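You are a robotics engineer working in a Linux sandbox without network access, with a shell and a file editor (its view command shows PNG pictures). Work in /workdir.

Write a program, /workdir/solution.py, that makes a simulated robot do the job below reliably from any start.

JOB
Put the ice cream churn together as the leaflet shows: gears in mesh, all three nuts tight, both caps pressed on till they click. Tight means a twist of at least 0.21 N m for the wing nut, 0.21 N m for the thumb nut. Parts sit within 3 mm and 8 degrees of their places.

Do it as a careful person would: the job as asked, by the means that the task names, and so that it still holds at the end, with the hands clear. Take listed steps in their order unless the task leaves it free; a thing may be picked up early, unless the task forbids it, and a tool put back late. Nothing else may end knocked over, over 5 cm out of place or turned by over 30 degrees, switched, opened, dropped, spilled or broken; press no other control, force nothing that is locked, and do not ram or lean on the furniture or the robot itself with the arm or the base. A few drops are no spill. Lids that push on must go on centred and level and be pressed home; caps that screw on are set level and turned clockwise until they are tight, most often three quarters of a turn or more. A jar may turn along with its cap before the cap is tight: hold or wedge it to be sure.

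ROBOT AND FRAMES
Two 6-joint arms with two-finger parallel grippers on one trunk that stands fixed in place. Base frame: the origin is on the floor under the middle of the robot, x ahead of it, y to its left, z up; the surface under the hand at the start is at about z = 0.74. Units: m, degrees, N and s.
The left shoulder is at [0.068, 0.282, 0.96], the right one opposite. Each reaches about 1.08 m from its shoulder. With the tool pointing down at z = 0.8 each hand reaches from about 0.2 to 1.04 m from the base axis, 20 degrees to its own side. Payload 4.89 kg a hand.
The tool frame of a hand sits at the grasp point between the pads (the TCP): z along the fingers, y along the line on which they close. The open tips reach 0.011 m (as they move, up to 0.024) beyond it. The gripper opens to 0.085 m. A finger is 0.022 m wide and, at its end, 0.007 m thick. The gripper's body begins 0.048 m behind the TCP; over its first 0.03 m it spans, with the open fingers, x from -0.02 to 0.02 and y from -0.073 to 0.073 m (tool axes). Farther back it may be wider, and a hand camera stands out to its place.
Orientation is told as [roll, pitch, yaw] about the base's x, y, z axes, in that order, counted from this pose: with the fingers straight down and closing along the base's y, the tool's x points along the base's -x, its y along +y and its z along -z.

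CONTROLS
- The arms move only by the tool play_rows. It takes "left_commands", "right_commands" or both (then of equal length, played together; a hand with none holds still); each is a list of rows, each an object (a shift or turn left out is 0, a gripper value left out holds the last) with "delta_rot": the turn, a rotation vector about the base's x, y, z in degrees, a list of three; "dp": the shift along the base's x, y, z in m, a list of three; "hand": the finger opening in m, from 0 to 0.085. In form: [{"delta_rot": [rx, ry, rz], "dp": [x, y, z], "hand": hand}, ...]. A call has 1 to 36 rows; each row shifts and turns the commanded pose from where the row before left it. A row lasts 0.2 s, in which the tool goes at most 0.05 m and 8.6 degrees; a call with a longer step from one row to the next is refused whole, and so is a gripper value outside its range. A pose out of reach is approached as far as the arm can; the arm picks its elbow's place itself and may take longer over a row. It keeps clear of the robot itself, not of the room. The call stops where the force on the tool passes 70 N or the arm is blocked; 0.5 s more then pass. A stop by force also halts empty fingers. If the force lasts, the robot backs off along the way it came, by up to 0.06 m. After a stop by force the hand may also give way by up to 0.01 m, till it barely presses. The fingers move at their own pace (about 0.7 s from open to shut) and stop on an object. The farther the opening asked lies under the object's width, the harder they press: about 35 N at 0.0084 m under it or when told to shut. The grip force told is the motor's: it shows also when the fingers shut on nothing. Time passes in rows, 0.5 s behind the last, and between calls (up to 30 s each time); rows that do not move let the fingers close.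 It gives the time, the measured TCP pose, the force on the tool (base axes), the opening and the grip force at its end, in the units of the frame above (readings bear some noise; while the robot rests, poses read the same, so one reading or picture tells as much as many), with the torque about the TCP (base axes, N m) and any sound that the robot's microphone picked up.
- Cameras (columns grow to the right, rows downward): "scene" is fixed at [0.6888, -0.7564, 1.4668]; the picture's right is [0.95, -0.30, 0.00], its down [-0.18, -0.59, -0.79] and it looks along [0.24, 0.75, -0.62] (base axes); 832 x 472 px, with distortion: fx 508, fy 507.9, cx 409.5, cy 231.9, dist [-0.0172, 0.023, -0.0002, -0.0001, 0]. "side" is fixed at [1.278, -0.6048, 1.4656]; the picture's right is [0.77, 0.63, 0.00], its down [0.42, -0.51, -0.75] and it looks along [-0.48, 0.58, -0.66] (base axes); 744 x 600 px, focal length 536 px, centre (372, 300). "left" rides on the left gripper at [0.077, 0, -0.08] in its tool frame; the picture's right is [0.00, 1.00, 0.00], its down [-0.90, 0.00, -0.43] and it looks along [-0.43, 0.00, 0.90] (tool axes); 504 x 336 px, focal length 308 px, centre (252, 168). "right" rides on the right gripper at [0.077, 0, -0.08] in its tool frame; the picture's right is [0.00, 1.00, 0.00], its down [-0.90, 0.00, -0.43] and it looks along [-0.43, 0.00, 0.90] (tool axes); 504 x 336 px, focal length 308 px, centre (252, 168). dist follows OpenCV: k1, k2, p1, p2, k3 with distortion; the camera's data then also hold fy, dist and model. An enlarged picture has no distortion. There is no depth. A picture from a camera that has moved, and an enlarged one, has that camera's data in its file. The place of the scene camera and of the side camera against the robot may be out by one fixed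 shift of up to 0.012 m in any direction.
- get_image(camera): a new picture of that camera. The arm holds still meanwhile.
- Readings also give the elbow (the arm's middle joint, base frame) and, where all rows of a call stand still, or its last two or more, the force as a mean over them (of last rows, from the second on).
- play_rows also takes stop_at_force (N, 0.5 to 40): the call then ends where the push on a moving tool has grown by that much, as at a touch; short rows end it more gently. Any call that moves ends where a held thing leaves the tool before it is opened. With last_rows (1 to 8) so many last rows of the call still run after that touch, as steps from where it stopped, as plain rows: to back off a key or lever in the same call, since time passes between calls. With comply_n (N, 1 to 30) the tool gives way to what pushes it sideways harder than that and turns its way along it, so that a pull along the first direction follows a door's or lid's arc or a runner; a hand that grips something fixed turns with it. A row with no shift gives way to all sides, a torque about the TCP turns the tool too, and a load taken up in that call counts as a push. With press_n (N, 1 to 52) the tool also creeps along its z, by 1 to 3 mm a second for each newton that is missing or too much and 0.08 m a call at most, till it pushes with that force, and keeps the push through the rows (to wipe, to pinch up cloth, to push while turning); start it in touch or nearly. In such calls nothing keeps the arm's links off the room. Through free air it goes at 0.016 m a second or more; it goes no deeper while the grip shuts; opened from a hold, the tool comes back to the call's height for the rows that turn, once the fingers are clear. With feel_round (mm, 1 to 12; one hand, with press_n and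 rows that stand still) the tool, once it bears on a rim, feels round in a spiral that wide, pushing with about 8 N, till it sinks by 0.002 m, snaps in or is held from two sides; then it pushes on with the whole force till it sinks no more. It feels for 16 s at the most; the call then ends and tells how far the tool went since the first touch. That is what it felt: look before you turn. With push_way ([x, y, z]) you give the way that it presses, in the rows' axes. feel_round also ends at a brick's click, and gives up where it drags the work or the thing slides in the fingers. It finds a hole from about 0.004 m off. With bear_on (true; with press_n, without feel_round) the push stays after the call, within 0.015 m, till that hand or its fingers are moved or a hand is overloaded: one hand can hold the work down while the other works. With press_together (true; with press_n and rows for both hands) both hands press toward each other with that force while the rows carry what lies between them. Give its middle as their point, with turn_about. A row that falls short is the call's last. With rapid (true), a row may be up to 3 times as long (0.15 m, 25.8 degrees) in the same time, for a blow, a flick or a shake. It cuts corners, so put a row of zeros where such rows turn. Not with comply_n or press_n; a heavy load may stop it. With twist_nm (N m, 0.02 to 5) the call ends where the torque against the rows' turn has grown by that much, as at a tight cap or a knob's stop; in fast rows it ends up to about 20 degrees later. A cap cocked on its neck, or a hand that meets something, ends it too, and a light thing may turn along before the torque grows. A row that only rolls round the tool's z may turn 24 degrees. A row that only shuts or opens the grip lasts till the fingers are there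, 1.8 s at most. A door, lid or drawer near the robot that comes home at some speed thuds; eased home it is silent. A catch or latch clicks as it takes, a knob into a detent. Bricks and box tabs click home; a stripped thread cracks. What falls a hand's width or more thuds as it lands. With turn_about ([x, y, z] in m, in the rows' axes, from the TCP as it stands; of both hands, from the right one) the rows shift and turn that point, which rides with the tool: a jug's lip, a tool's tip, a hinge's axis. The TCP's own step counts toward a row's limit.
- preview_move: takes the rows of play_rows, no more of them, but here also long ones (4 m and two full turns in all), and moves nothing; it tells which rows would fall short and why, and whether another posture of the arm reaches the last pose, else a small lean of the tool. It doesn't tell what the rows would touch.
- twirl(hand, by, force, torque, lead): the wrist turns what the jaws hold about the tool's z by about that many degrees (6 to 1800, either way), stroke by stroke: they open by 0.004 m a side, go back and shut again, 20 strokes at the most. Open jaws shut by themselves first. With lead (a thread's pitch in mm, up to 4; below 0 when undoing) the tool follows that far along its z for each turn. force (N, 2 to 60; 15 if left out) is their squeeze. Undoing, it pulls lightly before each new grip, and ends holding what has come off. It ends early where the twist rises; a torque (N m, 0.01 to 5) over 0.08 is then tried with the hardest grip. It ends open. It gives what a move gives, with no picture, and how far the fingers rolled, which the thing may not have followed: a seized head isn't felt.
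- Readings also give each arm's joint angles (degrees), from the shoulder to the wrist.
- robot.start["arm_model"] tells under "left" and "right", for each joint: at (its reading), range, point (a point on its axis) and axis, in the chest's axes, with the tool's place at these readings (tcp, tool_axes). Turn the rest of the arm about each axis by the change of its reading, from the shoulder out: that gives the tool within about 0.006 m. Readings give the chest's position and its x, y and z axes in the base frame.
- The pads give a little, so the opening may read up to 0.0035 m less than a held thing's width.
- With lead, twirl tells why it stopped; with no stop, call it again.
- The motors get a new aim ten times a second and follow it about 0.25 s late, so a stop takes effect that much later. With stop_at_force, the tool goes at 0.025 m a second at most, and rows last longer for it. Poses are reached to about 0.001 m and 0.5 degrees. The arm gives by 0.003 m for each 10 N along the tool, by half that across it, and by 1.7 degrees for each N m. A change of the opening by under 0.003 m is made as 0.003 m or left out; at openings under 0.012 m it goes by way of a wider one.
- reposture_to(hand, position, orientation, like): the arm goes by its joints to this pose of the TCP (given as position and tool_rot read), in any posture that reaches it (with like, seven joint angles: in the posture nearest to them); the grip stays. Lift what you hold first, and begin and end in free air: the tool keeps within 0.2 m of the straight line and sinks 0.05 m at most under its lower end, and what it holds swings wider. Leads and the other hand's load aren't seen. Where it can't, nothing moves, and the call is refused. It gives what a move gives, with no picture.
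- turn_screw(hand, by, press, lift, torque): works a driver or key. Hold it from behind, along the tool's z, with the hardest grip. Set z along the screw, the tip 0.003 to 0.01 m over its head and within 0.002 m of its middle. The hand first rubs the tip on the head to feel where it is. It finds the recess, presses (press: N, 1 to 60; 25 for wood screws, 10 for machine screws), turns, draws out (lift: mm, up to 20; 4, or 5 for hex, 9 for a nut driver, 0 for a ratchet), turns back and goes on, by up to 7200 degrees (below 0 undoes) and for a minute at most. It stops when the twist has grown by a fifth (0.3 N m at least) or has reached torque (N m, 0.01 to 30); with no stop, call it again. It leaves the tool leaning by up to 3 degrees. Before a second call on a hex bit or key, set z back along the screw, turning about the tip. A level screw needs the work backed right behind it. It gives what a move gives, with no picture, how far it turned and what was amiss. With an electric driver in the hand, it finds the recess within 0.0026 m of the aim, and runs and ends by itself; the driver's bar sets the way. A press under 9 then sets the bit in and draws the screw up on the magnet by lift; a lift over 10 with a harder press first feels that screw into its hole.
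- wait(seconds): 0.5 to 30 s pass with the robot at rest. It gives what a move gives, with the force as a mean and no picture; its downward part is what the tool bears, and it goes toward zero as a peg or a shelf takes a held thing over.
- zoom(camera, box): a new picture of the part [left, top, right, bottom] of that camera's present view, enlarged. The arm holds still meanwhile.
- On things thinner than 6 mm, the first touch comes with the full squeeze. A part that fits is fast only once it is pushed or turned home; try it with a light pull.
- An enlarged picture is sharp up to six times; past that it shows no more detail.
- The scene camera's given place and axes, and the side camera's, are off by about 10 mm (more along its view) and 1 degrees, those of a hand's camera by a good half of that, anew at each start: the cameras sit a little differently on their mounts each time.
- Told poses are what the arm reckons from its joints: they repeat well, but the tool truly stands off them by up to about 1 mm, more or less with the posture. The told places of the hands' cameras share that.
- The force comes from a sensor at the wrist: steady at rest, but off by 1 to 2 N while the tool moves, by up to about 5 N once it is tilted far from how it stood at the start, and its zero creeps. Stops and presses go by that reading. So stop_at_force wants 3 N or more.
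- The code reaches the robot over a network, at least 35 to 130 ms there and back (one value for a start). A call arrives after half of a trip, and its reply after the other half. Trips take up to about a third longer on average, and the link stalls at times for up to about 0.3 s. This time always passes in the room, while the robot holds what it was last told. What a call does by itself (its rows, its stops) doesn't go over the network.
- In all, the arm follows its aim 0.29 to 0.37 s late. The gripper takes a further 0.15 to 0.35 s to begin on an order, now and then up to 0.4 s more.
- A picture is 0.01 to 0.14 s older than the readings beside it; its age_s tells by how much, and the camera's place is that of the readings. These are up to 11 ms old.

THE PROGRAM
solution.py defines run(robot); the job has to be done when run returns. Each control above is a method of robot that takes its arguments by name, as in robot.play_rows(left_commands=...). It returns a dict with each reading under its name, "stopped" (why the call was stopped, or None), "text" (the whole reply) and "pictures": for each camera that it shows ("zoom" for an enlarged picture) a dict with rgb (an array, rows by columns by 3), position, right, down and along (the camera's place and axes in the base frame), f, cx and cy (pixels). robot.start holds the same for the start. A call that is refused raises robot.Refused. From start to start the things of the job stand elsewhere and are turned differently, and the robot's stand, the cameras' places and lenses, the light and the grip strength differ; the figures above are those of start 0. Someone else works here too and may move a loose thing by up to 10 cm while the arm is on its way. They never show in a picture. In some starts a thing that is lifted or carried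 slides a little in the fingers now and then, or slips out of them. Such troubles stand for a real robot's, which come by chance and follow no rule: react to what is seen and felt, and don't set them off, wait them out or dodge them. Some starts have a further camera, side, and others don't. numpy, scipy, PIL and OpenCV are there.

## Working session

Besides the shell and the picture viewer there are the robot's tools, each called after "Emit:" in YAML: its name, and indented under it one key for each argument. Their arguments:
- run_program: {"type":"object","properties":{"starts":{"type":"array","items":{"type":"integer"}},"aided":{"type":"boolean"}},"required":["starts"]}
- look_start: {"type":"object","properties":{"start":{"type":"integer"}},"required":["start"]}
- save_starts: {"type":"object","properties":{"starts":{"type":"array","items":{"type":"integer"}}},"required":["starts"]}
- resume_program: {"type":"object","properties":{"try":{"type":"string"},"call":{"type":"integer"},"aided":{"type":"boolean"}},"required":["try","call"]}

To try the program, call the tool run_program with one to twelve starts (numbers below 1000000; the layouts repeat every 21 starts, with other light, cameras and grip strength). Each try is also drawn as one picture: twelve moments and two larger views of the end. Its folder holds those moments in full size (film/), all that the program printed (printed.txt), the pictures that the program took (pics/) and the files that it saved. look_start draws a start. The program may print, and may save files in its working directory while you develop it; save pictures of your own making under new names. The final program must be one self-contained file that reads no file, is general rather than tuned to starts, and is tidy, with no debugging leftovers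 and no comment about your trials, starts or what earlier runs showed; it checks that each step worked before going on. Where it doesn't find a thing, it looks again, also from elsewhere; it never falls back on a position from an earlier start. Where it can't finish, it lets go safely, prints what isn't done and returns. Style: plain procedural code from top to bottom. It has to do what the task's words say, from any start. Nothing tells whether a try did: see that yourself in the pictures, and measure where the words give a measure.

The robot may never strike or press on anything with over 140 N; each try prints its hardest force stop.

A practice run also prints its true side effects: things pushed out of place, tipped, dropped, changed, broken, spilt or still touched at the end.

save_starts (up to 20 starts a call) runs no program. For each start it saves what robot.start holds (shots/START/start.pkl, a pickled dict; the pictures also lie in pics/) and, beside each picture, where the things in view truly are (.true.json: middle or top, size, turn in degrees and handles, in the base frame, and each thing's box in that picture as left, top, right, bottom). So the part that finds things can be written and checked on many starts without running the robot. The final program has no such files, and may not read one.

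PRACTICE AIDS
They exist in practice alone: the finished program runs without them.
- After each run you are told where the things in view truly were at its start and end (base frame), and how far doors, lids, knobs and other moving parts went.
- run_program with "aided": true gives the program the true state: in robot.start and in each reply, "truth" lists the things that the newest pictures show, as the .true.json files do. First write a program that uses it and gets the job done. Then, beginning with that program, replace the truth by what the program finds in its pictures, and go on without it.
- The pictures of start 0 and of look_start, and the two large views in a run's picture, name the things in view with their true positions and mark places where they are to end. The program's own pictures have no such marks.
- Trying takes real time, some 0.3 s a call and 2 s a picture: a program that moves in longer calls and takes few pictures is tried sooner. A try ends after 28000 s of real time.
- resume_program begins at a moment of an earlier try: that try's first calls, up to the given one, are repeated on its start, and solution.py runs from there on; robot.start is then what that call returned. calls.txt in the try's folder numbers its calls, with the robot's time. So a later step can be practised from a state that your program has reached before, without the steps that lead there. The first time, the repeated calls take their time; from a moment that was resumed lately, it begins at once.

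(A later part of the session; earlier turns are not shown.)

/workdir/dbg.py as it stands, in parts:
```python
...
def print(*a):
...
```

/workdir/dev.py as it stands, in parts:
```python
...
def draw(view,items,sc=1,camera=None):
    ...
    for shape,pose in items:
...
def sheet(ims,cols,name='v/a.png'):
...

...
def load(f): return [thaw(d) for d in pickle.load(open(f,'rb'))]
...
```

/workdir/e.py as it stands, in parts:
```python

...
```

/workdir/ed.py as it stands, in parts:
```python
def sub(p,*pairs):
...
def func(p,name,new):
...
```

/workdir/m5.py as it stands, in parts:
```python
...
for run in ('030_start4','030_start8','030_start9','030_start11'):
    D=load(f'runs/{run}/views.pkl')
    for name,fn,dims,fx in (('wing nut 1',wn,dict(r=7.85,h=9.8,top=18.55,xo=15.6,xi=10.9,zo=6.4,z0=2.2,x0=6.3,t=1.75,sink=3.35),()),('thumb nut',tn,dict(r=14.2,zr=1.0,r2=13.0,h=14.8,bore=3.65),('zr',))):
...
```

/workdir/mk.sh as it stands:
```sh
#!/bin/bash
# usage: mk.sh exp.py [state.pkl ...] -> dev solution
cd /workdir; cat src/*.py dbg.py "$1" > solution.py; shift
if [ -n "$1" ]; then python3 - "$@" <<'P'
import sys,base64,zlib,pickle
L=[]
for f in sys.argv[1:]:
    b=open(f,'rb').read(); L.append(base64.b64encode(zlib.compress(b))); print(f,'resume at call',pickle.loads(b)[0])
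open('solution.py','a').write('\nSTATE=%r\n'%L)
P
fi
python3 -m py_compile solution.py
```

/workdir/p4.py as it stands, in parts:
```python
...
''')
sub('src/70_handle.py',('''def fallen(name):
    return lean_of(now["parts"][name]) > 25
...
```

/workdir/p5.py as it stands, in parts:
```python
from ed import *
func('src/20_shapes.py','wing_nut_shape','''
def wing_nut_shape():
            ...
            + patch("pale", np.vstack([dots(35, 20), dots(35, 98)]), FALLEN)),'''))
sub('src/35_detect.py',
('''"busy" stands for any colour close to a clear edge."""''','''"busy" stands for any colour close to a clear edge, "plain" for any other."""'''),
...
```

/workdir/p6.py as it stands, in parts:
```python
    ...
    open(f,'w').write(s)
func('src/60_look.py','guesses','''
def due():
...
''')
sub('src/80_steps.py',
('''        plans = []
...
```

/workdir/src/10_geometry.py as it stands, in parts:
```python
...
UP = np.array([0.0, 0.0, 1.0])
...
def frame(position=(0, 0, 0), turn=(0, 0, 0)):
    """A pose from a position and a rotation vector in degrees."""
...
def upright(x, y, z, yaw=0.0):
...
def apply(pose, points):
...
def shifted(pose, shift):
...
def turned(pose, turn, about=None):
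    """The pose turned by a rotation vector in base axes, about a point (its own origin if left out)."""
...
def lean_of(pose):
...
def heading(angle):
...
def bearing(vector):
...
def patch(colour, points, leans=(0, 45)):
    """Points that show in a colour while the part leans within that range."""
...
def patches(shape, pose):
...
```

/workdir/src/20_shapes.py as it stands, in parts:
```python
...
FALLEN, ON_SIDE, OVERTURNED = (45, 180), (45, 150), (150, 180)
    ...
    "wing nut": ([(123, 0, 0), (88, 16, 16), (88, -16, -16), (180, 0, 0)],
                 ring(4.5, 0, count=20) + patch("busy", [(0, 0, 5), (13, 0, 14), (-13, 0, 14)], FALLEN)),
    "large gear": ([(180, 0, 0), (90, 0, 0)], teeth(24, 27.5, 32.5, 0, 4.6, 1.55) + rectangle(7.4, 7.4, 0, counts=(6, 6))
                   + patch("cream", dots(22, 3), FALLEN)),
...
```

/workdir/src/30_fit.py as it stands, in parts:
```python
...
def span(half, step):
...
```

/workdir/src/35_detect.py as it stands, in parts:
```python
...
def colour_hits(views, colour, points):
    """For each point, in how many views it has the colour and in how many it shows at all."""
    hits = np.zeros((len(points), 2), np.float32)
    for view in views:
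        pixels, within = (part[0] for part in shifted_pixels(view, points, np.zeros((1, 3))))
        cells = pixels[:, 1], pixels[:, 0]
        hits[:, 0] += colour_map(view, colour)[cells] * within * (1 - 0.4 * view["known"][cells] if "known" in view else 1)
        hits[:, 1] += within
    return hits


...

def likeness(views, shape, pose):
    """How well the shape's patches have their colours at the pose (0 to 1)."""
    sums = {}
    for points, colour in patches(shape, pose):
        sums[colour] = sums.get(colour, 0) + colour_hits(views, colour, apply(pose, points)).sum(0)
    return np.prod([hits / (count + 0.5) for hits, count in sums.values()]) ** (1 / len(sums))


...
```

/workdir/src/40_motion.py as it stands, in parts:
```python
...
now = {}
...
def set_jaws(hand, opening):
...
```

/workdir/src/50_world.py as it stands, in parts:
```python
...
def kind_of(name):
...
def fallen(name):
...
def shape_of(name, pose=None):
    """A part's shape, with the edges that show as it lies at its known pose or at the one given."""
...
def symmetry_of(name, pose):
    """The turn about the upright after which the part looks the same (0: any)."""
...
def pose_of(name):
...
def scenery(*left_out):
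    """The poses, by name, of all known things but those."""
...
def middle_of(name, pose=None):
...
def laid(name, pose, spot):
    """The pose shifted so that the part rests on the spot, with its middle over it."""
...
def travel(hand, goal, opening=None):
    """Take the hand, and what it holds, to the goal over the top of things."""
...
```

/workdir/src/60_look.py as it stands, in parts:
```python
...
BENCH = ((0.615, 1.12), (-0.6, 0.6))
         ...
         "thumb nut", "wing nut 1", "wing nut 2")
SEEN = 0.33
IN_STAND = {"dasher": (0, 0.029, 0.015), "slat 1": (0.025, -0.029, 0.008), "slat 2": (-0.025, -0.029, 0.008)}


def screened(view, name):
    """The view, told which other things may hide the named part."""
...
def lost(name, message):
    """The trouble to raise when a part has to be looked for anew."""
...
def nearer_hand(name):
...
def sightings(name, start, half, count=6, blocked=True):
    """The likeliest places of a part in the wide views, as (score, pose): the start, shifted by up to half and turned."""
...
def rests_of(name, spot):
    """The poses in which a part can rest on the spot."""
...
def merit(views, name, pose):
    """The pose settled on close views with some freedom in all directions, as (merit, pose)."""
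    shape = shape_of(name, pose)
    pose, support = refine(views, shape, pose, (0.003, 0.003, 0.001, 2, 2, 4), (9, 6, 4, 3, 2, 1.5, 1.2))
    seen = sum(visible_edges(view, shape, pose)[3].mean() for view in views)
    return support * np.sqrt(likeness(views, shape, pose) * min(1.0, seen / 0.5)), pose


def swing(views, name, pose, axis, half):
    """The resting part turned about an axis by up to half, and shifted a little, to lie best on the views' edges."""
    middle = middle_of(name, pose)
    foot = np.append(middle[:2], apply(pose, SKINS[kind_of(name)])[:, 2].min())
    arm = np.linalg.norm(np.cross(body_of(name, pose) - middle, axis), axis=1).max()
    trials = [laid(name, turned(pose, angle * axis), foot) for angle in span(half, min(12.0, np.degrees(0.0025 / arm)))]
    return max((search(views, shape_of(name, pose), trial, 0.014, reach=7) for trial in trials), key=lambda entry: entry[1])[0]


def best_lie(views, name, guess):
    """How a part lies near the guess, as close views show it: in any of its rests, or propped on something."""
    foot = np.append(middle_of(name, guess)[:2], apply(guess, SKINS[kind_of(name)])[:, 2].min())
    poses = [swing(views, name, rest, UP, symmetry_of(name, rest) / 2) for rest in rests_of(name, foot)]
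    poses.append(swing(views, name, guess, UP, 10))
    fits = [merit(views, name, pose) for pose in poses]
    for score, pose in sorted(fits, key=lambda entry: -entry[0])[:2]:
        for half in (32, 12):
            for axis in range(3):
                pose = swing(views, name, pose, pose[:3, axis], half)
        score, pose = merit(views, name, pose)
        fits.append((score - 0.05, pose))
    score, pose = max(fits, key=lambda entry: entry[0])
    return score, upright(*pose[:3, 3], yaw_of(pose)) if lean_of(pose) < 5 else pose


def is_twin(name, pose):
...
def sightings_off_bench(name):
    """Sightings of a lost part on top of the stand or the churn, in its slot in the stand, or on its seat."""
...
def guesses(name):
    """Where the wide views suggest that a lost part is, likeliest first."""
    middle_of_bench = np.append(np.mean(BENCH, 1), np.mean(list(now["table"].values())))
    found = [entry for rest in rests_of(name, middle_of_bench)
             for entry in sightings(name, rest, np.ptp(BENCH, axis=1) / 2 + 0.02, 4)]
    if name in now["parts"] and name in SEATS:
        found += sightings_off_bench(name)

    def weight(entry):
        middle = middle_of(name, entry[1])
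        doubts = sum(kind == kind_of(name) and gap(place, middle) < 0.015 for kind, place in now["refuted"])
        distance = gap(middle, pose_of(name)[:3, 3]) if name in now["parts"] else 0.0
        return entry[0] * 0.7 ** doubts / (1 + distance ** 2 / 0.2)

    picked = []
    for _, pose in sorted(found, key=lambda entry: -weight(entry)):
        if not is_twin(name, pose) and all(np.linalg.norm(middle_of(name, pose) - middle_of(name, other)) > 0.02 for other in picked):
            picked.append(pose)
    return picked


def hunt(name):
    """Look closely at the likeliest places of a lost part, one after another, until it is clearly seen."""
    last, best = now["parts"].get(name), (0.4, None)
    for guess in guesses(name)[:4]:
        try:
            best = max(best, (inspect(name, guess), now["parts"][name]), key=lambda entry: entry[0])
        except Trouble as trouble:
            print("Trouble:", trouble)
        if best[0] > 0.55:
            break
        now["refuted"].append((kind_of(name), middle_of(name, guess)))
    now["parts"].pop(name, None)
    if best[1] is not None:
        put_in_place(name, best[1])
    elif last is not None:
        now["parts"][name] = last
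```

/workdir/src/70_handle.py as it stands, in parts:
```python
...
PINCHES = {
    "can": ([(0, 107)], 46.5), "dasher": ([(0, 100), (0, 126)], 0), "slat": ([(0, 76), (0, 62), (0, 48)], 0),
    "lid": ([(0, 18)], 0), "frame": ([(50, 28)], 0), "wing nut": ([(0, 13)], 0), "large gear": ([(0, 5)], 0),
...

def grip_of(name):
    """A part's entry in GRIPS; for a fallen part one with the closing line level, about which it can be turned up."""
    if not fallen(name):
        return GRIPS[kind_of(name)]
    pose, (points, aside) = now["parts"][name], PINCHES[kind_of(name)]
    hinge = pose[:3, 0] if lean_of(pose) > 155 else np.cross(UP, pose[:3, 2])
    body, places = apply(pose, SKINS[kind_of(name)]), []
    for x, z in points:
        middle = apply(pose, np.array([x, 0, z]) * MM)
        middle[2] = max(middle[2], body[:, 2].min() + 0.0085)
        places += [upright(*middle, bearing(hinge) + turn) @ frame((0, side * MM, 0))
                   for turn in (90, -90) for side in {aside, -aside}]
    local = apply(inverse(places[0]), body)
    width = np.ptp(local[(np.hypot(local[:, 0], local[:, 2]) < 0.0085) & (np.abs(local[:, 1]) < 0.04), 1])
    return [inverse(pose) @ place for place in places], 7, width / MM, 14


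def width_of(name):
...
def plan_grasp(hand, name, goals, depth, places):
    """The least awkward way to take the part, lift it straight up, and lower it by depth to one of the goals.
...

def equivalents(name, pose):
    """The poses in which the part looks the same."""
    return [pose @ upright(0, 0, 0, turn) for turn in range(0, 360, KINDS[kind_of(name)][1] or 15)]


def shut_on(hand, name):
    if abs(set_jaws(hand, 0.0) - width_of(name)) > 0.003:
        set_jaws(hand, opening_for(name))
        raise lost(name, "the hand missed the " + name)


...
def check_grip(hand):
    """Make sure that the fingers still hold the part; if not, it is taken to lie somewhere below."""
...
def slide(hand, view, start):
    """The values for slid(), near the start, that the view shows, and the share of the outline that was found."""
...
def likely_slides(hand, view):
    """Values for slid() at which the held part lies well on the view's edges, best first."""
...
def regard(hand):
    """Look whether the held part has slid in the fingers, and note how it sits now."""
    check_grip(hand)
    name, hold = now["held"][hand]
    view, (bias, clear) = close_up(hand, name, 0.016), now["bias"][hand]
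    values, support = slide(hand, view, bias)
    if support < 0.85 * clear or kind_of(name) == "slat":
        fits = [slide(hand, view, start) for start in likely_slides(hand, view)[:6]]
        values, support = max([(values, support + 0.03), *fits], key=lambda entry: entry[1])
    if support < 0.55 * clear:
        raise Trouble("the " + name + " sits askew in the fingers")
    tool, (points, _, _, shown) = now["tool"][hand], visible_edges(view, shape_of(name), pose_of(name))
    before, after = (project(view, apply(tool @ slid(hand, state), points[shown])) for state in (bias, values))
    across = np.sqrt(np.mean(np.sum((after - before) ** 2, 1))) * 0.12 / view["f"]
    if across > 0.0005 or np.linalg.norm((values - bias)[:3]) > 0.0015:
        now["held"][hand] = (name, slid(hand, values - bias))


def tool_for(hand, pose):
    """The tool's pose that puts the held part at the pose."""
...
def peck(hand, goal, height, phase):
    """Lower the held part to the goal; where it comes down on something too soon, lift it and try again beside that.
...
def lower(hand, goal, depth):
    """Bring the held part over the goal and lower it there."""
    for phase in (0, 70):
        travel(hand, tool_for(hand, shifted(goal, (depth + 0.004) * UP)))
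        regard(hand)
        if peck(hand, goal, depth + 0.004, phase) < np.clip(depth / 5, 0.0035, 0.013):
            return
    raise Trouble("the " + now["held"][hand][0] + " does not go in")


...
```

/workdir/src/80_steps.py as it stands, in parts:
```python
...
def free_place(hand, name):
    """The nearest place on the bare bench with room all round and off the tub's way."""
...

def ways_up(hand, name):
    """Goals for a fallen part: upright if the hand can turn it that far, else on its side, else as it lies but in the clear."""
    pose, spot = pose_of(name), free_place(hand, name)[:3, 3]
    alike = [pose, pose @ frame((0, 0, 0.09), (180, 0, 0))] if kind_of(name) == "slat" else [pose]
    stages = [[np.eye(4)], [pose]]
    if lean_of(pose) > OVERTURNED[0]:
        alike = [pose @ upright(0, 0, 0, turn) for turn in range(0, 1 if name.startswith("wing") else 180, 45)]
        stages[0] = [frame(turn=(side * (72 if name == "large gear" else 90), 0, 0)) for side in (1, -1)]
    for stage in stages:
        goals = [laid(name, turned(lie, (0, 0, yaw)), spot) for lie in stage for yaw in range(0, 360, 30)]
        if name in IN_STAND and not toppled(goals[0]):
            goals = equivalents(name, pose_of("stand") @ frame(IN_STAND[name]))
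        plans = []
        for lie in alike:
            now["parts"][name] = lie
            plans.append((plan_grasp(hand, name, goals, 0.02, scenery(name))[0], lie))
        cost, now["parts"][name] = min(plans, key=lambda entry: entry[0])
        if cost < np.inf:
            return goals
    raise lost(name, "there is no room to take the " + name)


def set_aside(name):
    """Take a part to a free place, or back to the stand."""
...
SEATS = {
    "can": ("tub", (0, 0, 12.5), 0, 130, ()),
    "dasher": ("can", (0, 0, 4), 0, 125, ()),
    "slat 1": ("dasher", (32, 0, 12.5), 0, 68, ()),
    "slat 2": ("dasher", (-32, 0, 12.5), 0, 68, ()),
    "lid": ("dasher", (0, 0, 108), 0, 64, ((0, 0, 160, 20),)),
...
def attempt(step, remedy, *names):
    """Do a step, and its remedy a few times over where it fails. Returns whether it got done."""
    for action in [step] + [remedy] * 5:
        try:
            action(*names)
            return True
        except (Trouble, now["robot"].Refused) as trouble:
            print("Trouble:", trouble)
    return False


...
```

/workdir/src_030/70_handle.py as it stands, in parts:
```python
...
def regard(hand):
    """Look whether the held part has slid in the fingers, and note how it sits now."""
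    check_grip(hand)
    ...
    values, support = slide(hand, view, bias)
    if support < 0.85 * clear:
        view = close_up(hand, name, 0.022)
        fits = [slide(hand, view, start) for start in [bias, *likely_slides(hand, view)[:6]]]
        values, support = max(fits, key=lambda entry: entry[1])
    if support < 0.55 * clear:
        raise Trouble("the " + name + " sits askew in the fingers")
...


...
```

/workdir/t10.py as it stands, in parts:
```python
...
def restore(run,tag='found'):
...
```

View /workdir/v/a.png

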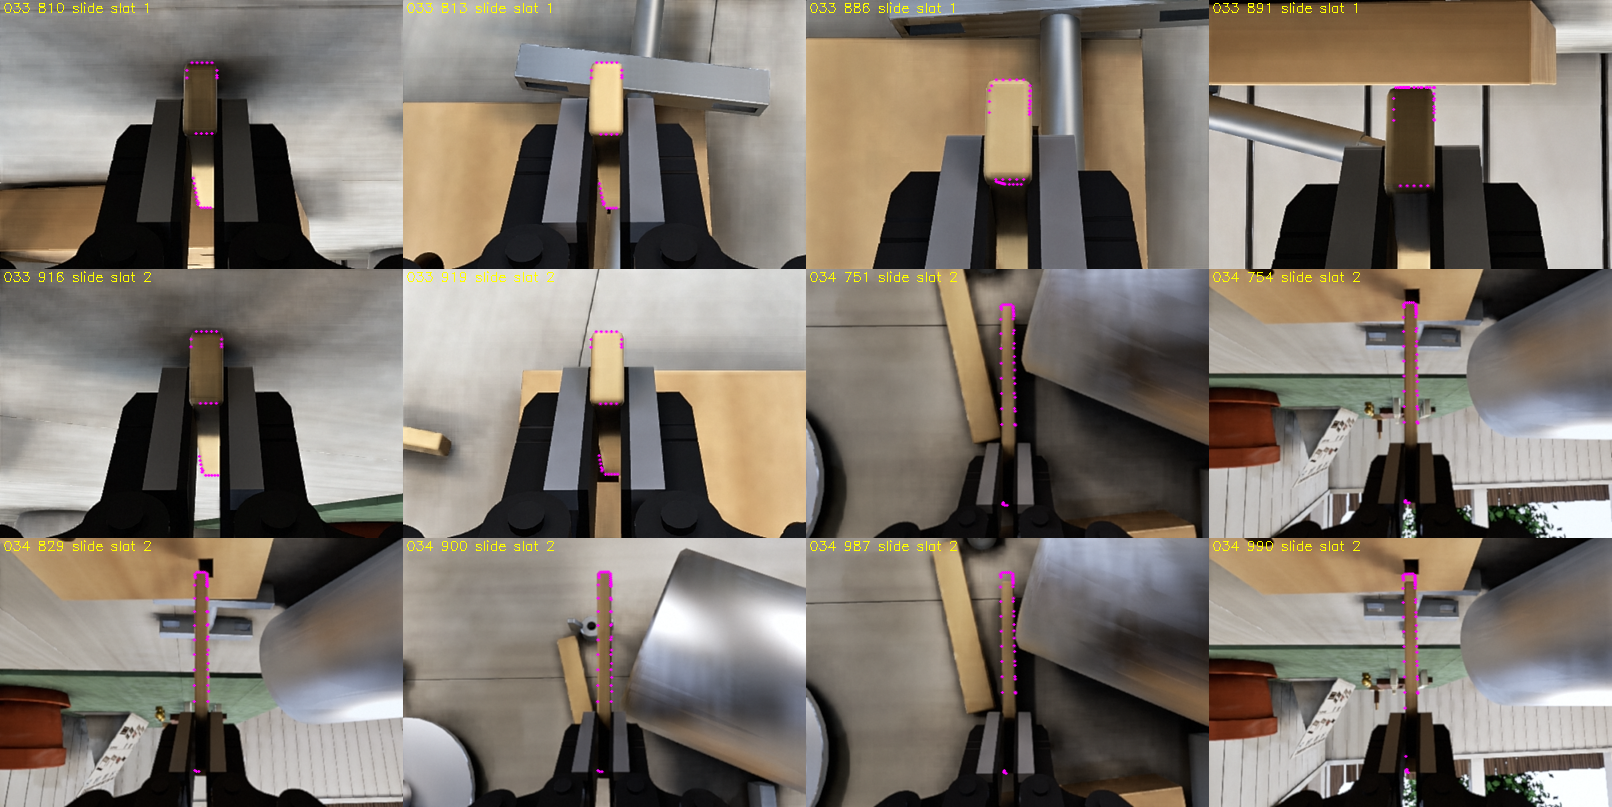

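```bash
cd /workdir && grep -A1 "SLID" runs/02[89]*/log.txt runs/030*/log.txt runs/031*/log.txt | grep -v "^--" | cut -c6-175 | sed 's/log.txt//; s/  */ /g'; grep "TRUTH regard slat" runs/029*/log.txt runs/030*/log.txt | cut -c6-110| sed 's/log.txt//; s/  */ /g'
```

```text
030_start10/: SLID frame [-0.2 -0.1 -4.6] yaw 0.2 lean [-0.1 0.3]
030_start10/- TRUTH regard frame off [ 0.8 -1. -0.5] tilt 1 yaw 91.0 est [ 685.3 -426.2 757.4] yaw 90.5 lean [-0.4 -0.4]
030_start10/: SLID can [-1.1 -0.2 -1.4] yaw 0.0 lean [-0.1 0.1]
030_start10/- TRUTH regard can off [ 0.1 -0.3 0.3] tilt 1 yaw -109.0 est [717.6 10. 884.7] yaw -14.9 lean [-0.4 0.1]
030_start10/: SLID slat 2 [ 0.3 -0. -0.6] yaw -0.0 lean [0. 0.1]
030_start10/- TRUTH regard slat 2 off [-0.5 -1. -0.9] tilt 0 yaw 90.0 est [720.6 39.7 840.9] yaw 89.8 lean [-0.4 -0.1]
030_start10/: SLID frame [ 0.1 -0.1 -2.3] yaw 0.0 lean [ 0. -0.1]
030_start10/- TRUTH regard frame off [ 0. 0.7 -0.1] tilt 0 yaw -90.0 est [718. 10.2 930. ] yaw -90.2 lean [-0.2 -0. ]
030_start11/: SLID frame [ 0.7 -0.2 -0. ] yaw 0.0 lean [ 0. -0.2]
030_start11/- TRUTH regard frame off [-0.8 0. -0.7] tilt 0 yaw 0.0 est [ 760.8 -426.1 761.6] yaw -0.4 lean [-0.2 -0.2]
030_start4/: SLID frame [-0.3 0.1 -0.5] yaw 0.1 lean [0. 0.2]
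030_start4/- TRUTH regard frame off [-0. -0.1 -0.1] tilt 0 yaw 0.0 est [ 759.8 -375.8 761.9] yaw -0.1 lean [0. 0.5]
030_start4/: SLID can [-0.3 -0. -1. ] yaw -0.0 lean [0.2 0.1]
030_start4/- TRUTH regard can off [ 0.8 0.6 -0.3] tilt 1 yaw -161.0 est [720.4 9.8 885.3] yaw -90.4 lean [ 0.2 -0.3]
030_start4/: SLID dasher [ 0.2 1.8 -0.4] yaw 0.1 lean [ 2.2 -0. ]
030_start4/- TRUTH regard dasher off [ 1.7 0.4 -0.4] tilt 0 yaw -88.0 est [720.7 9.7 884.8] yaw -90.2 lean [ 0.1 -2.2]
030_start5/: SLID dasher [-0.2 1.5 -0.8] yaw 0.1 lean [2.4 0.1]
030_start5/- TRUTH regard dasher off [ 1.9 0.5 -1.5] tilt 1 yaw -87.0 est [721.6 11.2 883.9] yaw -89.6 lean [ 0.4 -2.4]
030_start6/: SLID frame [ 0.1 0.2 -4.2] yaw 0.2 lean [-0.1 0.2]
030_start6/- TRUTH regard frame off [ 0.3 0.8 -2. ] tilt 1 yaw -89.0 est [720.6 11.4 928.8] yaw -89.3 lean [0.5 0.4]
030_start8/: SLID slat 1 [0.5 0. 0.5] yaw 0.0 lean [ 0. -0.1]
030_start8/- TRUTH regard slat 1 off [-0.7 -0.1 -0.2] tilt 0 yaw -90.0 est [718.5 -25. 841.2] yaw -90.3 lean [-0.1 0.2]
030_start8/: SLID slat 2 [0.6 0. 0.8] yaw -0.0 lean [-0. 0.1]
030_start8/- TRUTH regard slat 2 off [-0.1 1.5 -8.3] tilt 0 yaw -91.0 est [721.3 38.7 844.3] yaw -90.6 lean [ 0.2 -0.2]
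030_start10/: TRUTH regard slat 1 off [ 0.2 -0.4 0.3] tilt 1 yaw 91.0 est [718.6 -24.8 840.7] y
030_start10/: TRUTH regard slat 2 off [-0.5 -1. -0.9] tilt 0 yaw 90.0 est [720.6 39.7 840.9] y
030_start11/: TRUTH regard slat 1 off [ 1.1 -0.3 0.4] tilt 0 yaw 92.0 est [718.8 -24.7 839.6] y
030_start11/: TRUTH regard slat 2 off [ 0.2 -0.5 -0.3] tilt 0 yaw 92.0 est [717.8 39.5 840.3] y
030_start4/: TRUTH regard slat 1 off [ 0.7 -0.6 0.5] tilt 0 yaw 92.0 est [720.4 -21.4 841.5] ya
030_start4/: TRUTH regard slat 2 off [-0.6 -0.4 -0.3] tilt 0 yaw 92.0 est [717.7 40.4 842.3] ya
030_start6/: TRUTH regard slat 1 off [ 0.2 1.4 -0.4] tilt 0 yaw 90.0 est [719.8 -21.4 842.4] ya
030_start6/: TRUTH regard slat 2 off [ 0.3 0.1 -1.2] tilt 0 yaw 90.0 est [720.9 40.8 843.2] ya
030_start7/: TRUTH regard slat 1 off [ 0.1 -0.1 -0.3] tilt 0 yaw 90.0 est [721.2 -24.9 841.3] ya
030_start7/: TRUTH regard slat 2 off [0.3 0.4 0.1] tilt 0 yaw 90.0 est [722.6 38.3 840.9] yaw 8
030_start8/: TRUTH regard slat 1 off [-0.7 -0.1 -0.2] tilt 0 yaw -90.0 est [718.5 -25. 841.2] y
030_start8/: TRUTH regard slat 2 off [ 0.8 1. -8.2] tilt 0 yaw -91.0 est [720.2 38. 841.2] y
030_start8/: TRUTH regard slat 2 off [-0.1 1.5 -8.3] tilt 0 yaw -91.0 est [721.3 38.7 844.3] y
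030_start8/: TRUTH regard slat 2 off [-0.3 1.5 -4.5] tilt 0 yaw -80.0 est [869.1 408.4 772.5] y
030_start9/: TRUTH regard slat 1 off [ 0.3 -0.2 -0.3] tilt 0 yaw 91.0 est [721.6 -22.6 841.3] ya
030_start9/: TRUTH regard slat 2 off [ 0.1 -0.1 -0.7] tilt 0 yaw 92.0 est [722. 42.1 841.7] yagrep: runs/02[89]*/log.txt: No such file or directory
grep: runs/029*/log.txt: No such file or directory
```

```bash
cd /workdir && python3 - <<'E'
from dev import *
ims=[]
for run in ('030_start4','030_start5','030_start7','030_start9'):
    D=[d for d in load(f'runs/{run}/views.pkl') if d['tag'].startswith('slide slat')]
    seen={}
    for d in D: seen.setdefault(d['call'],d)
    for c,d in list(seen.items())[:4]:
        im=draw(d,[(shape_of(d['name'],d['pose']),d['pose'])],0.8); cv2.putText(im,f"{run} {c} {d['tag']}",(3,12),0,.45,(0,255,255)); ims.append(im)
sheet(ims[:16],4)
E
```

```text
(no output)
```

View /workdir/v/a.png

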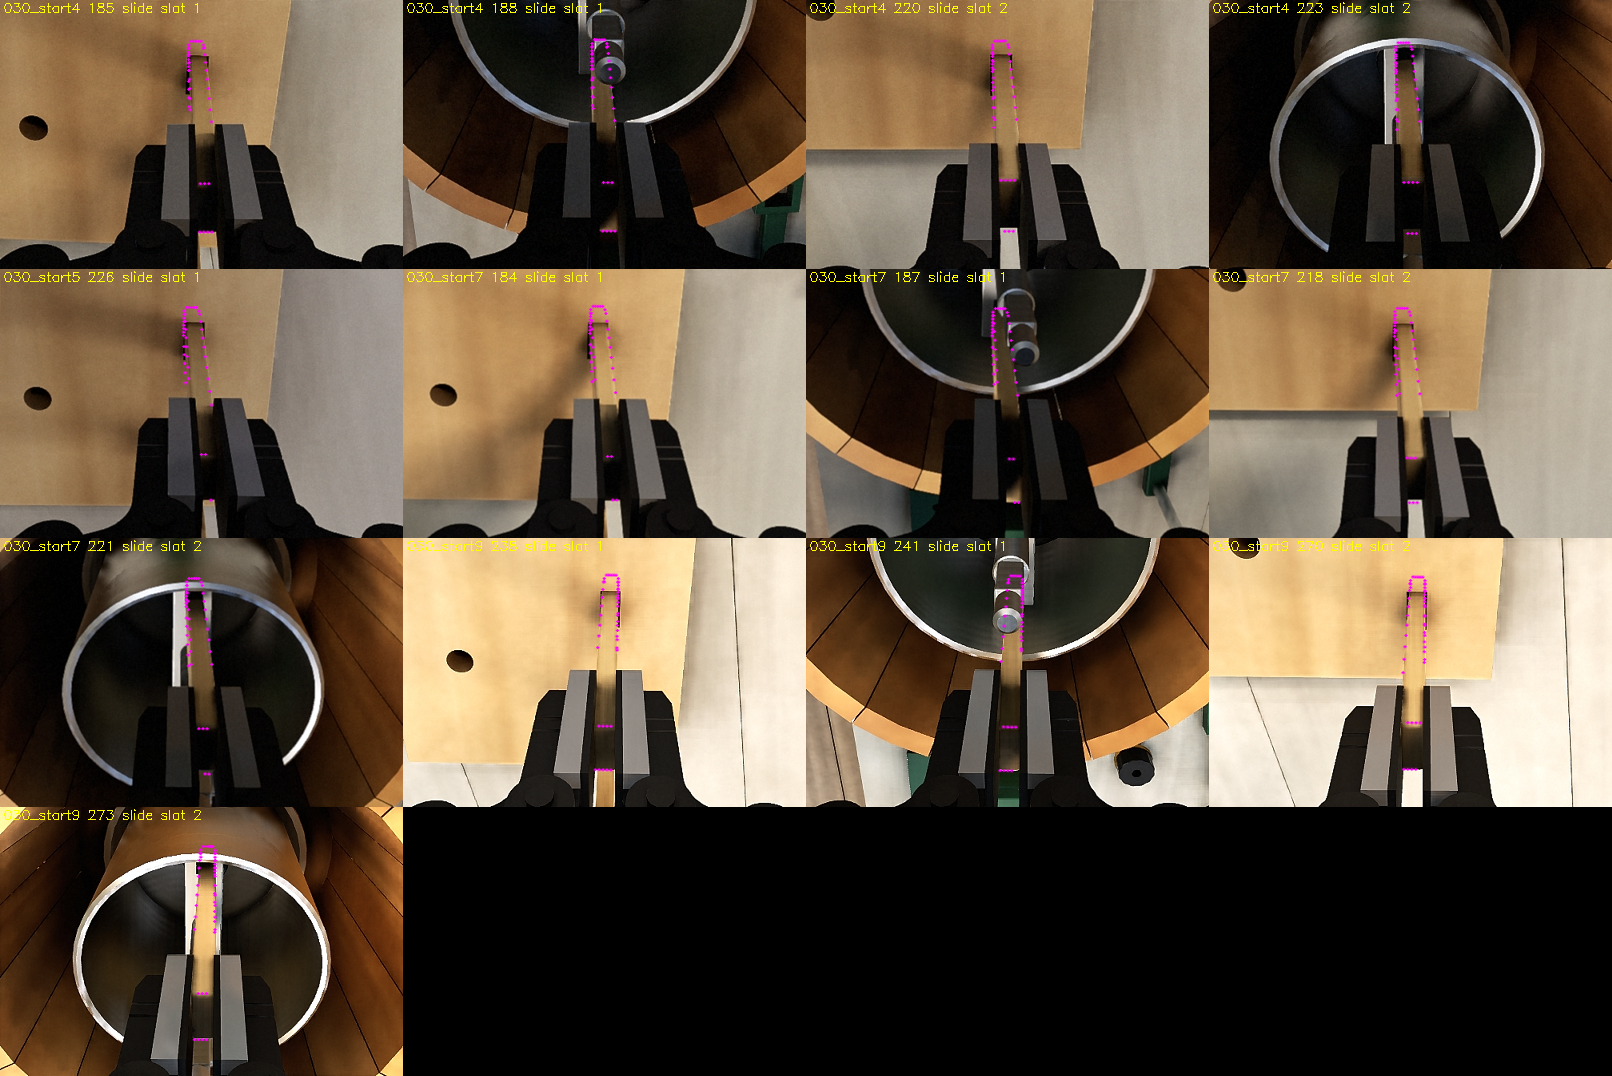

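```bash
cd /workdir && cat > t15.py <<'E'
from dev import *
from t10 import restore
ims=[]
for run,st,sl in (('032_start16','032_start16',slice(0,8)),('030_start4','030_start4',slice(0,8)),('030_start7','030_start7',slice(0,8)),('030_start6','030_start6',slice(-8,None)),('031_start13','031_start13',slice(0,8)),('030_start9','030_start9',slice(0,8))):
    D=load(f'runs/{run}/views.pkl'); restore('runs/'+st); V=[d for d in D if d['tag']=='survey'][sl]
    for v in V: v['camera']=v['told']@now['correction'][v['hand']]
    grid=np.stack(np.meshgrid(np.arange(.55,1.2,.005),np.arange(-.65,.65,.005),0.74),-1)[:,:,0]
    h=colour_hits(V,'busy',grid.reshape(-1,3)).reshape(*grid.shape[:2],2)
    b=cv2.blur(h,(21,21)); den=b[...,0]/(b[...,1]+0.1)
    im=cv2.applyColorMap((den*255).astype(np.uint8),cv2.COLORMAP_JET); im[(den>.6)&(den<.62)]=0;  im[(den>.75)&(den<.765)]=255
    for n,p in now['parts'].items(): cv2.circle(im,(int((p[0,3]-.55)/.005),int((p[1,3]+.65)/.005)),1,(255,255,255),-1)
    ims.append(cv2.resize(im,None,fx=2,fy=2))
sheet(ims,6)
E
python3 t15.py
```

```text
(no output)
```

View /workdir/v/a.png

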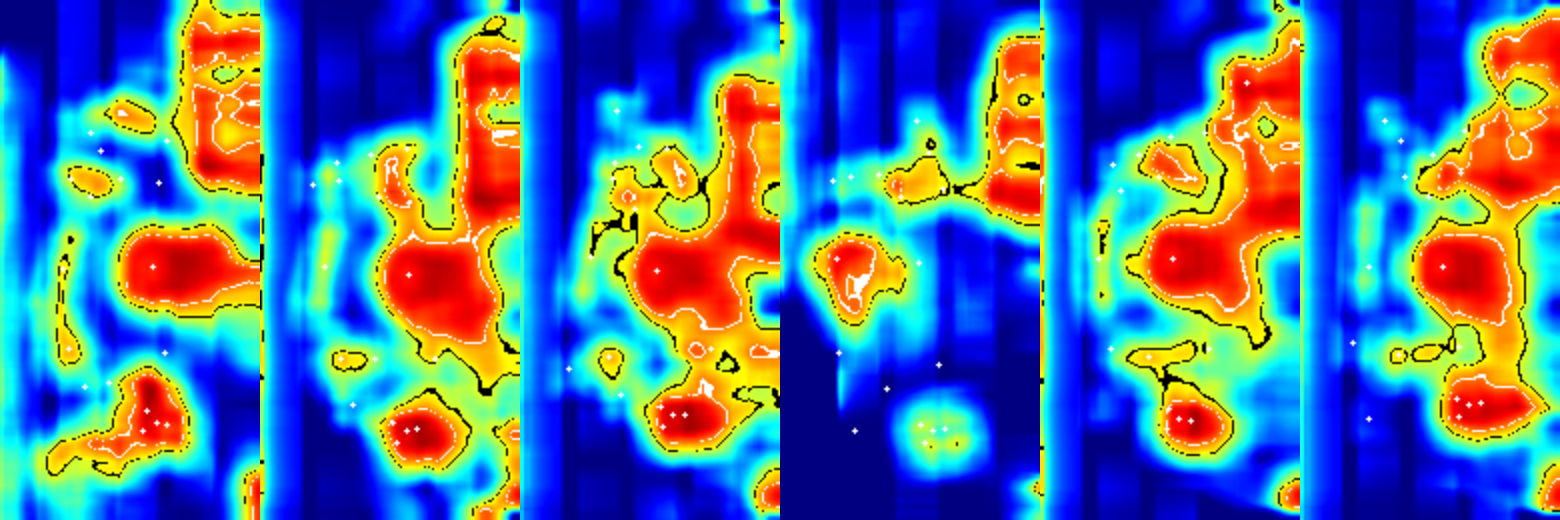

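```bash
cd /workdir && cat > p7.py <<'E'
from ed import *
func('src/80_steps.py','ways_up','''
def ways_up(hand, name):
    """Goals for a fallen part: as nearly upright as the hand can turn it, else lying with its top toward the arm."""
    pose, spot, lean = pose_of(name), free_place(hand, name)[:3, 3], lean_of(pose_of(name))
    alike = [pose, pose @ frame((0, 0, 0.09), (180, 0, 0))] if kind_of(name) == "slat" else [pose]
    if lean > OVERTURNED[0] and kind_of(name) != "slat":
        alike = [pose @ upright(0, 0, 0, turn) for turn in range(0, 360, 180 if kind_of(name) == "wing nut" else 45)]
    aims = [aim for aim in ((0,) if name in IN_STAND else (0, 20, 72)) if 25 < lean - aim < 113]
    for aim in aims + [lean]:
        plans = []
        for lie in alike:
            now["parts"][name] = lie
            tipped = turned(lie, (aim - lean_of(lie)) * hinge_of(lie)) if aim != lean else lie
            inward = bearing(now["shoulder"][hand] - spot) - bearing(tipped[:3, 2])
            goals = [laid(name, turned(tipped, (0, 0, inward + yaw)), spot) for yaw in span(30 if aim == lean else 180, 30)]
            if aim == 0 and name in IN_STAND:
                goals = equivalents(name, pose_of("stand") @ frame(IN_STAND[name]))
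            plans.append((plan_grasp(hand, name, goals, 0.02, scenery(name))[0], lie, goals))
        cost, now["parts"][name], goals = min(plans, key=lambda entry: entry[0])
        if cost < np.inf:
            return goals
    raise lost(name, "there is no room to take the " + name)
''')
sub('src/70_handle.py',
('''def grip_of(name):''','''def hinge_of(pose):
    """The level axis about which a fallen part has tipped over."""
    return heading(bearing(pose[:3, 0] if lean_of(pose) > 170 else np.cross(UP, pose[:3, 2])))


def grip_of(name):'''),
('''    hinge = pose[:3, 0] if lean_of(pose) > 155 else np.cross(UP, pose[:3, 2])
''',''),
('bearing(hinge) + turn','bearing(hinge_of(pose)) + turn'),
('"dasher": ([(0, 100), (0, 126)], 0)','"dasher": ([(0, 95)], 0)'),
('''    if abs(set_jaws(hand, 0.0) - width_of(name)) > 0.003:
''','''    if abs(set_jaws(hand, 0.0) - width_of(name)) > 0.003:
        print('  MISS',now["opening"][hand],width_of(name))
'''),
('''    """Look whether the held part has slid in the fingers, and note how it sits now."""
    check_grip(hand)
    name, hold = now["held"][hand]
''','''    """Look whether the held part has slid in the fingers, and note how it sits now. A slat shows only its edge."""
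    check_grip(hand)
    name = now["held"][hand][0]
    if kind_of(name) == "slat":
        return
'''),
('''    if support < 0.85 * clear or kind_of(name) == "slat":
        fits = [slide(hand, view, start) for start in likely_slides(hand, view)[:6]]
        values, support = max([(values, support + 0.03), *fits], key=lambda entry: entry[1])
''','''    if support < 0.85 * clear:
        sags = [bias + np.append(-drop * now["tool"][hand][2, :3], (0, 0, 0)) for drop in (0.003, 0.006, 0.009)]
        fits = [slide(hand, view, start) for start in sags + likely_slides(hand, view)[:5]]
        values, support = max([(values, support + 0.03), *fits], key=lambda entry: entry[1] - 0.005 * abs(entry[0][4]))
'''),
('''    for phase in (0, 70):
        travel(hand, tool_for(hand, shifted(goal, (depth + 0.004) * UP)))
        regard(hand)
        if peck(hand, goal, depth + 0.004, phase) < np.clip(depth / 5, 0.0035, 0.013):
''','''    slack = 0.012 if kind_of(now["held"][hand][0]) == "slat" else np.clip(depth / 5, 0.0035, 0.013)
    for phase in (0, 70):
        travel(hand, tool_for(hand, shifted(goal, (depth + 0.004) * UP)))
        regard(hand)
        if peck(hand, goal, depth + 0.004, phase) < slack:
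'''))
func('src/35_detect.py','likeness','''
def likeness(views, shape, pose, left_out=()):
    """How well the shape's patches have their colours at the pose (0 to 1)."""
    sums = {}
    for points, colour in patches(shape, pose):
        if colour not in left_out:
            sums[colour] = sums.get(colour, 0) + colour_hits(views, colour, apply(pose, points)).sum(0)
    return np.prod([hits / (count + 0.5) for hits, count in sums.values()]) ** (1 / max(1, len(sums)))
''')
sub('src/20_shapes.py',
('''patch("busy", [(0, 0, 5), (13, 0, 14), (-13, 0, 14)], FALLEN)),''','''patch("busy", [(0, 0, 5), (13, 0, 14), (-13, 0, 14)], FALLEN)
                 + patch("steel", [(5, 0, 5), (-5, 0, 5), (13, 0, 14), (-13, 0, 14)], FALLEN)),'''))
sub('src/60_look.py',
('likeness(views, shape, pose) * min','likeness(views, shape, pose, ("busy", "plain")) * min'),
('''    middle_of_bench = np.append(np.mean(BENCH, 1), np.mean(list(now["table"].values())))
    found = [entry for rest in rests_of(name, middle_of_bench)
             for entry in sightings(name, rest, np.ptp(BENCH, axis=1) / 2 + 0.02, 4)]
    if name in now["parts"] and name in SEATS:
        found += sightings_off_bench(name)
''','''    table, areas = np.mean(list(now["table"].values())), [np.array(BENCH) + (-0.02, 0.02)]
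    if name in now["parts"]:
        areas.append(np.clip(pose_of(name)[:2, 3:] + (-0.15, 0.15), areas[0][:, :1], areas[0][:, 1:]))
    found = [entry for area in areas for rest in rests_of(name, np.append(area.mean(1), table))
             for entry in sightings(name, rest, np.ptp(area, axis=1) / 2, 5)]
    if name in now["parts"] and name in SEATS:
        found += sightings_off_bench(name)
'''),
('(0.4, None)','(0.5, None)'),("best[0] > 0.55","best[0] > 0.6"))
sub('src/80_steps.py',("[remedy] * 5","[remedy] * 7"))
E
python3 p7.py && cat > t16.py <<'E'
from dev import *
from t10 import restore
for run in ('033_start16','034_start13','035_start15'):
    D=[d for d in load(f'runs/{run}/views.pkl') if d['tag'].startswith('lie '+sys.argv[1])]; restore('runs/'+run,'hunted')
    for i in range(0,len(D),3):
        V=D[i:i+3]; name=V[0]['name']; now['parts']=dict(V[0]['parts']); now['parts'][name]=V[0]['guess']; now['held']={}
        for v in V: screened(v,name)
        s,p=best_lie(V,name,V[0]['guess']); print(run,V[0]['call'],name,round(s,2),(middle_of(name,p)*1e3).round(),round(lean_of(p)))
E
python3 t16.py wing
```

```text
033_start16 492 wing nut 2 0.74 [811. 326. 750.] 124
033_start16 498 wing nut 2 0.23 [ 814. -347.  748.] 89
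033_start16 504 wing nut 2 0.23 [1059. -532.  748.] 68
033_start16 510 wing nut 2 0.26 [1100. -365.  755.] 128
033_start16 1034 wing nut 2 0.73 [811. 349. 750.] 123
033_start16 1063 wing nut 2 0.73 [811. 349. 750.] 124
033_start16 1069 wing nut 2 0.31 [977. 381. 772.] 89
033_start16 1075 wing nut 2 0.34 [964. 437. 772.] 111
033_start16 1081 wing nut 2 0.28 [966. 437. 773.] 89
033_start16 1110 wing nut 2 0.72 [811. 349. 750.] 123
033_start16 1116 wing nut 2 0.3 [977. 380. 773.] 87
033_start16 1122 wing nut 2 0.32 [964. 438. 772.] 112
033_start16 1128 wing nut 2 0.28 [974. 378. 774.] 110
033_start16 1151 wing nut 2 0.75 [786. 350. 750.] 123
034_start13 365 wing nut 1 0.7 [741. 222. 749.] 0
034_start13 371 wing nut 2 0.75 [708. 366. 749.] 0
035_start15 401 wing nut 1 0.68 [739. 468. 749.] 0
035_start15 407 wing nut 2 0.27 [800. 271. 748.] 89
035_start15 413 wing nut 2 0.16 [838. 412. 772.] 120
035_start15 419 wing nut 2 0.32 [896. 536. 749.] 123
035_start15 425 wing nut 2 0.31 [951. 506. 749.] 102
035_start15 917 wing nut 2 0.59 [821. 263. 747.] 90
035_start15 923 wing nut 2 0.22 [931. 358. 772.] 90
035_start15 929 wing nut 2 0.26 [954. 418. 770.] 90
035_start15 935 wing nut 2 0.19 [932. 358. 772.] 89
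035_start15 977 wing nut 2 0.61 [828. 259. 748.] 90
035_start15 983 wing nut 2 0.24 [931. 357. 772.] 90
035_start15 989 wing nut 2 0.22 [934. 360. 774.] 105
035_start15 995 wing nut 2 0.24 [950. 420. 774.] 99
035_start15 1018 wing nut 2 0.69 [833. 249. 749.] 0
```

```bash
cd /workdir && python3 - <<'E'
from ed import *
sub('src/80_steps.py',
('''[pose, pose @ frame((0, 0, 0.09), (180, 0, 0))] if kind_of(name) == "slat" else [pose]
    if lean > OVERTURNED[0] and kind_of(name) != "slat":
        alike = [pose @ upright(0, 0, 0, turn) for turn in range(0, 360, 180 if kind_of(name) == "wing nut" else 45)]
''','''[pose, pose @ END_FOR_END] if kind_of(name) == "slat" else equivalents(name, pose, 45) if lean > 170 else [pose]
'''))
sub('src/70_handle.py',('def equivalents(name, pose):','def equivalents(name, pose, step=15):'),('[1] or 15)]','[1] or step)]'))
sub('src/60_look.py',('trial, 0.014, reach=7)','trial, shift, reach=7)'),('def swing(views, name, pose, axis, half):','def swing(views, name, pose, axis, half, shift=0.012):'),
('symmetry_of(name, rest) / 2) for','symmetry_of(name, rest) / 2, 0.022) for'),
('''    score, pose = max(fits, key=lambda entry: entry[0])
''','''    score, pose = max(fits, key=lambda entry: entry[0])
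    if kind_of(name) == "slat" and lean_of(pose) > 95:
        pose = pose @ END_FOR_END
'''),
('''SEEN = 0.33
''','''SEEN = 0.33
END_FOR_END = frame((0, 0, 0.09), (180, 0, 0))
'''))
E
cat > t17.py <<'E'
from dev import *
from t10 import restore
for run in ('033_start16','034_start13','035_start15'):
    restore('runs/'+run,'hunted'); now['views']=[]
    for n in SEATS:
        if n in now['parts'] and fallen(n):
            t=time.time(); l=lean_of(pose_of(n))
            try: G=ways_up(nearer_hand(n),n); print(run,n,round(l),'->',round(lean_of(G[0])),len(G),f'{time.time()-t:.1f}s')
            except Trouble as e: print(run,n,e)
E
sed -i 's/hits = np.zeros((len(points), 2), np.float32)/hits = np.zeros((len(points), 2), np.float32)/' src/35_detect.py; python3 t17.py; : > e.py; ./mk.sh e.py; rm -rf src_036; cp -r src src_036
```

```text
033_start16 can there is no room to take the can
033_start16 dasher 70 -> 0 2 1.1s
033_start16 slat 1 90 -> 0 2 1.4s
033_start16 slat 2 90 -> 0 2 1.9s
033_start16 wing nut 2 124 -> 20 13 1.8s
033_start16 small gear 107 -> 0 13 0.4s
033_start16 shaft cap there is no room to take the shaft cap
033_start16 crank 90 -> 20 13 1.7s
033_start16 thumb nut 178 -> 74 13 3.1s
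033_start16 grip 90 -> 0 13 1.2s
034_start13 can 91 -> 0 13 2.0s
034_start13 dasher 90 -> 0 2 0.7s
034_start13 slat 1 there is no room to take the slat 1
034_start13 slat 2 90 -> 0 2 1.7s
034_start13 large gear 180 -> 72 13 2.4s
034_start13 small gear 107 -> 72 13 1.7s
034_start13 shaft cap 179 -> 74 13 6.0s
034_start13 grip 90 -> 0 13 1.5s
034_start13 grip cap 90 -> 90 3 0.5s
035_start15 can there is no room to take the can
035_start15 dasher 90 -> 0 2 0.9s
035_start15 slat 1 90 -> 0 2 4.4s
035_start15 slat 2 90 -> 0 2 2.0s
035_start15 large gear 180 -> 72 13 2.3s
035_start15 small gear 106 -> 20 13 1.0s
035_start15 shaft cap 91 -> 0 13 1.0s
035_start15 crank 96 -> 0 13 0.7s
035_start15 thumb nut 94 -> 94 3 1.4s
035_start15 grip 90 -> 0 13 1.9s
035_start15 grip cap 179 -> 73 13 5.7s
```

```bash
cd /workdir && sed -i 's/if 25 < lean - aim < 113/if 44 < lean - aim < 113/' src/80_steps.py && ./mk.sh e.py && rm -rf src_036 && cp -r src src_036
```

```text
(no output)
```

Emit:
run_program:
  starts: [12,14,17,18,19,1,2,3,5]
  aided: true

```text
start 12: the simulator could not run this start; take another

start 14: the simulator could not run this start; take another

start 17: the simulator could not run this start; take another

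start 18: the simulator could not run this start; take another

start 19: the simulator could not run this start; take another

start 1: the simulator could not run this start; take another

start 2: the simulator could not run this start; take another

start 3: the simulator could not run this start; take another

start 5: the program crashed; ended at 1253 s after 493 calls; force stops 0; side effects: none; picture: runs/036_start5/film.png
truly, at the start (base frame, m): churn tub middle [0.872, -0.005, 0.826], turned -91.0 degrees; cream can middle [0.946, 0.226, 0.799], turned -74.0 degrees; dasher middle [0.945, 0.372, 0.84], turned -110.0 degrees; scraper slat middle [0.897, 0.416, 0.793], turned -110.0 degrees; scraper slat middle [0.88, 0.369, 0.793], turned -110.0 degrees; can lid middle [0.814, 0.243, 0.752], turned -90.0 degrees; gear frame middle [0.705, 0.098, 0.761], turned -90.0 degrees; large gear middle [0.947, -0.184, 0.749], turned -95.0 degrees; small gear middle [0.937, -0.264, 0.768], turned -79.0 degrees; crank arm middle [0.853, -0.211, 0.768], turned -105.0 degrees; crank grip middle [0.93, -0.346, 0.758], turned -78.0 degrees; wing nut middle [0.735, 0.277, 0.75], turned -95.0 degrees; wing nut middle [0.694, 0.342, 0.75], turned -69.0 degrees; shaft cap middle [0.872, -0.286, 0.747], turned -114.0 degrees; thumb nut middle [0.675, -0.068, 0.748], turned -103.0 degrees; grip cap middle [0.733, -0.294, 0.747], turned -91.0 degrees
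truly, at the end (base frame, m): churn tub middle [0.721, 0.011, 0.826], turned -90.0 degrees; cream can middle [0.722, 0.011, 0.811], turned -103.0 degrees; dasher middle [0.721, 0.011, 0.842], turned -88.0 degrees; scraper slat middle [0.72, 0.043, 0.815], turned 92.0 degrees; scraper slat middle [0.722, -0.021, 0.815], turned 92.0 degrees; can lid middle [0.722, 0.011, 0.876], turned -97.0 degrees; gear frame middle [0.72, 0.012, 0.911], turned -90.0 degrees; large gear middle [0.947, -0.184, 0.749], turned -95.0 degrees; small gear middle [0.937, -0.264, 0.768], turned -79.0 degrees; crank arm middle [0.853, -0.211, 0.768], turned -105.0 degrees; crank grip middle [0.93, -0.346, 0.758], turned -78.0 degrees; wing nut middle [0.721, 0.121, 0.909], turned 169.0 degrees; wing nut middle [0.694, 0.342, 0.75], turned -69.0 degrees; shaft cap middle [0.872, -0.286, 0.747], turned -114.0 degrees; thumb nut middle [0.76, -0.2, 0.748], turned -119.0 degrees; grip cap middle [0.733, -0.294, 0.747], turned -91.0 degrees
Trouble: the right hand was stopped on its way: stopped in row 9 (right hand): the held thing left the tool; the comman
Trouble: the frame has slipped out of the fingers
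Traceback (most recent call last):
  File "solution.py", line 2211, in run
    try: _run(robot)
         ~~~~^^^^^^^
  File "solution.py", line 2091, in run
    if not attempt(fit, refit, name):
           ~~~~~~~^^^^^^^^^^^^^^^^^^
  File "solution.py", line 2080, in attempt
    action(*names)
    ~~~~~~^^^^^^^^
  File "solution.py", line 2207, in fit
    _fit(name); print('  fitted',name,show(pose_of(name),pose_of('tub'))); truth(name,'fitted'); checkpoint(name)
    ~~~~^^^^^^
  File "solution.py", line 2007, in fit
    screw_down(hand, name)
    ~~~~~~~~~~^^^^^^^^^^^^
  File "solution.py", line 1946, in screw_down
    idle.append(regrip(hand, name))
                ~~~~~~^^^^^^^^^^^^
  File "solution.py", line 1904, in regrip
    if play(hand, between(hand, now["aim"][hand], level) + between(hand, level, tool, angle=21)):
       ~~~~^^^^^^^^^^^^^^^^^^^^^^^^^^^^^^^^^^^^^^^^^^^^^^^^^^^^^^^^^^^^^^^^^^^^^^^^^^^^^^^^^^^^^
  File "solution.py", line 842, in play
    if stopped:
       ^^^^^^^
UnboundLocalError: cannot access local variable 'stopped' where it is not associated with a value
```

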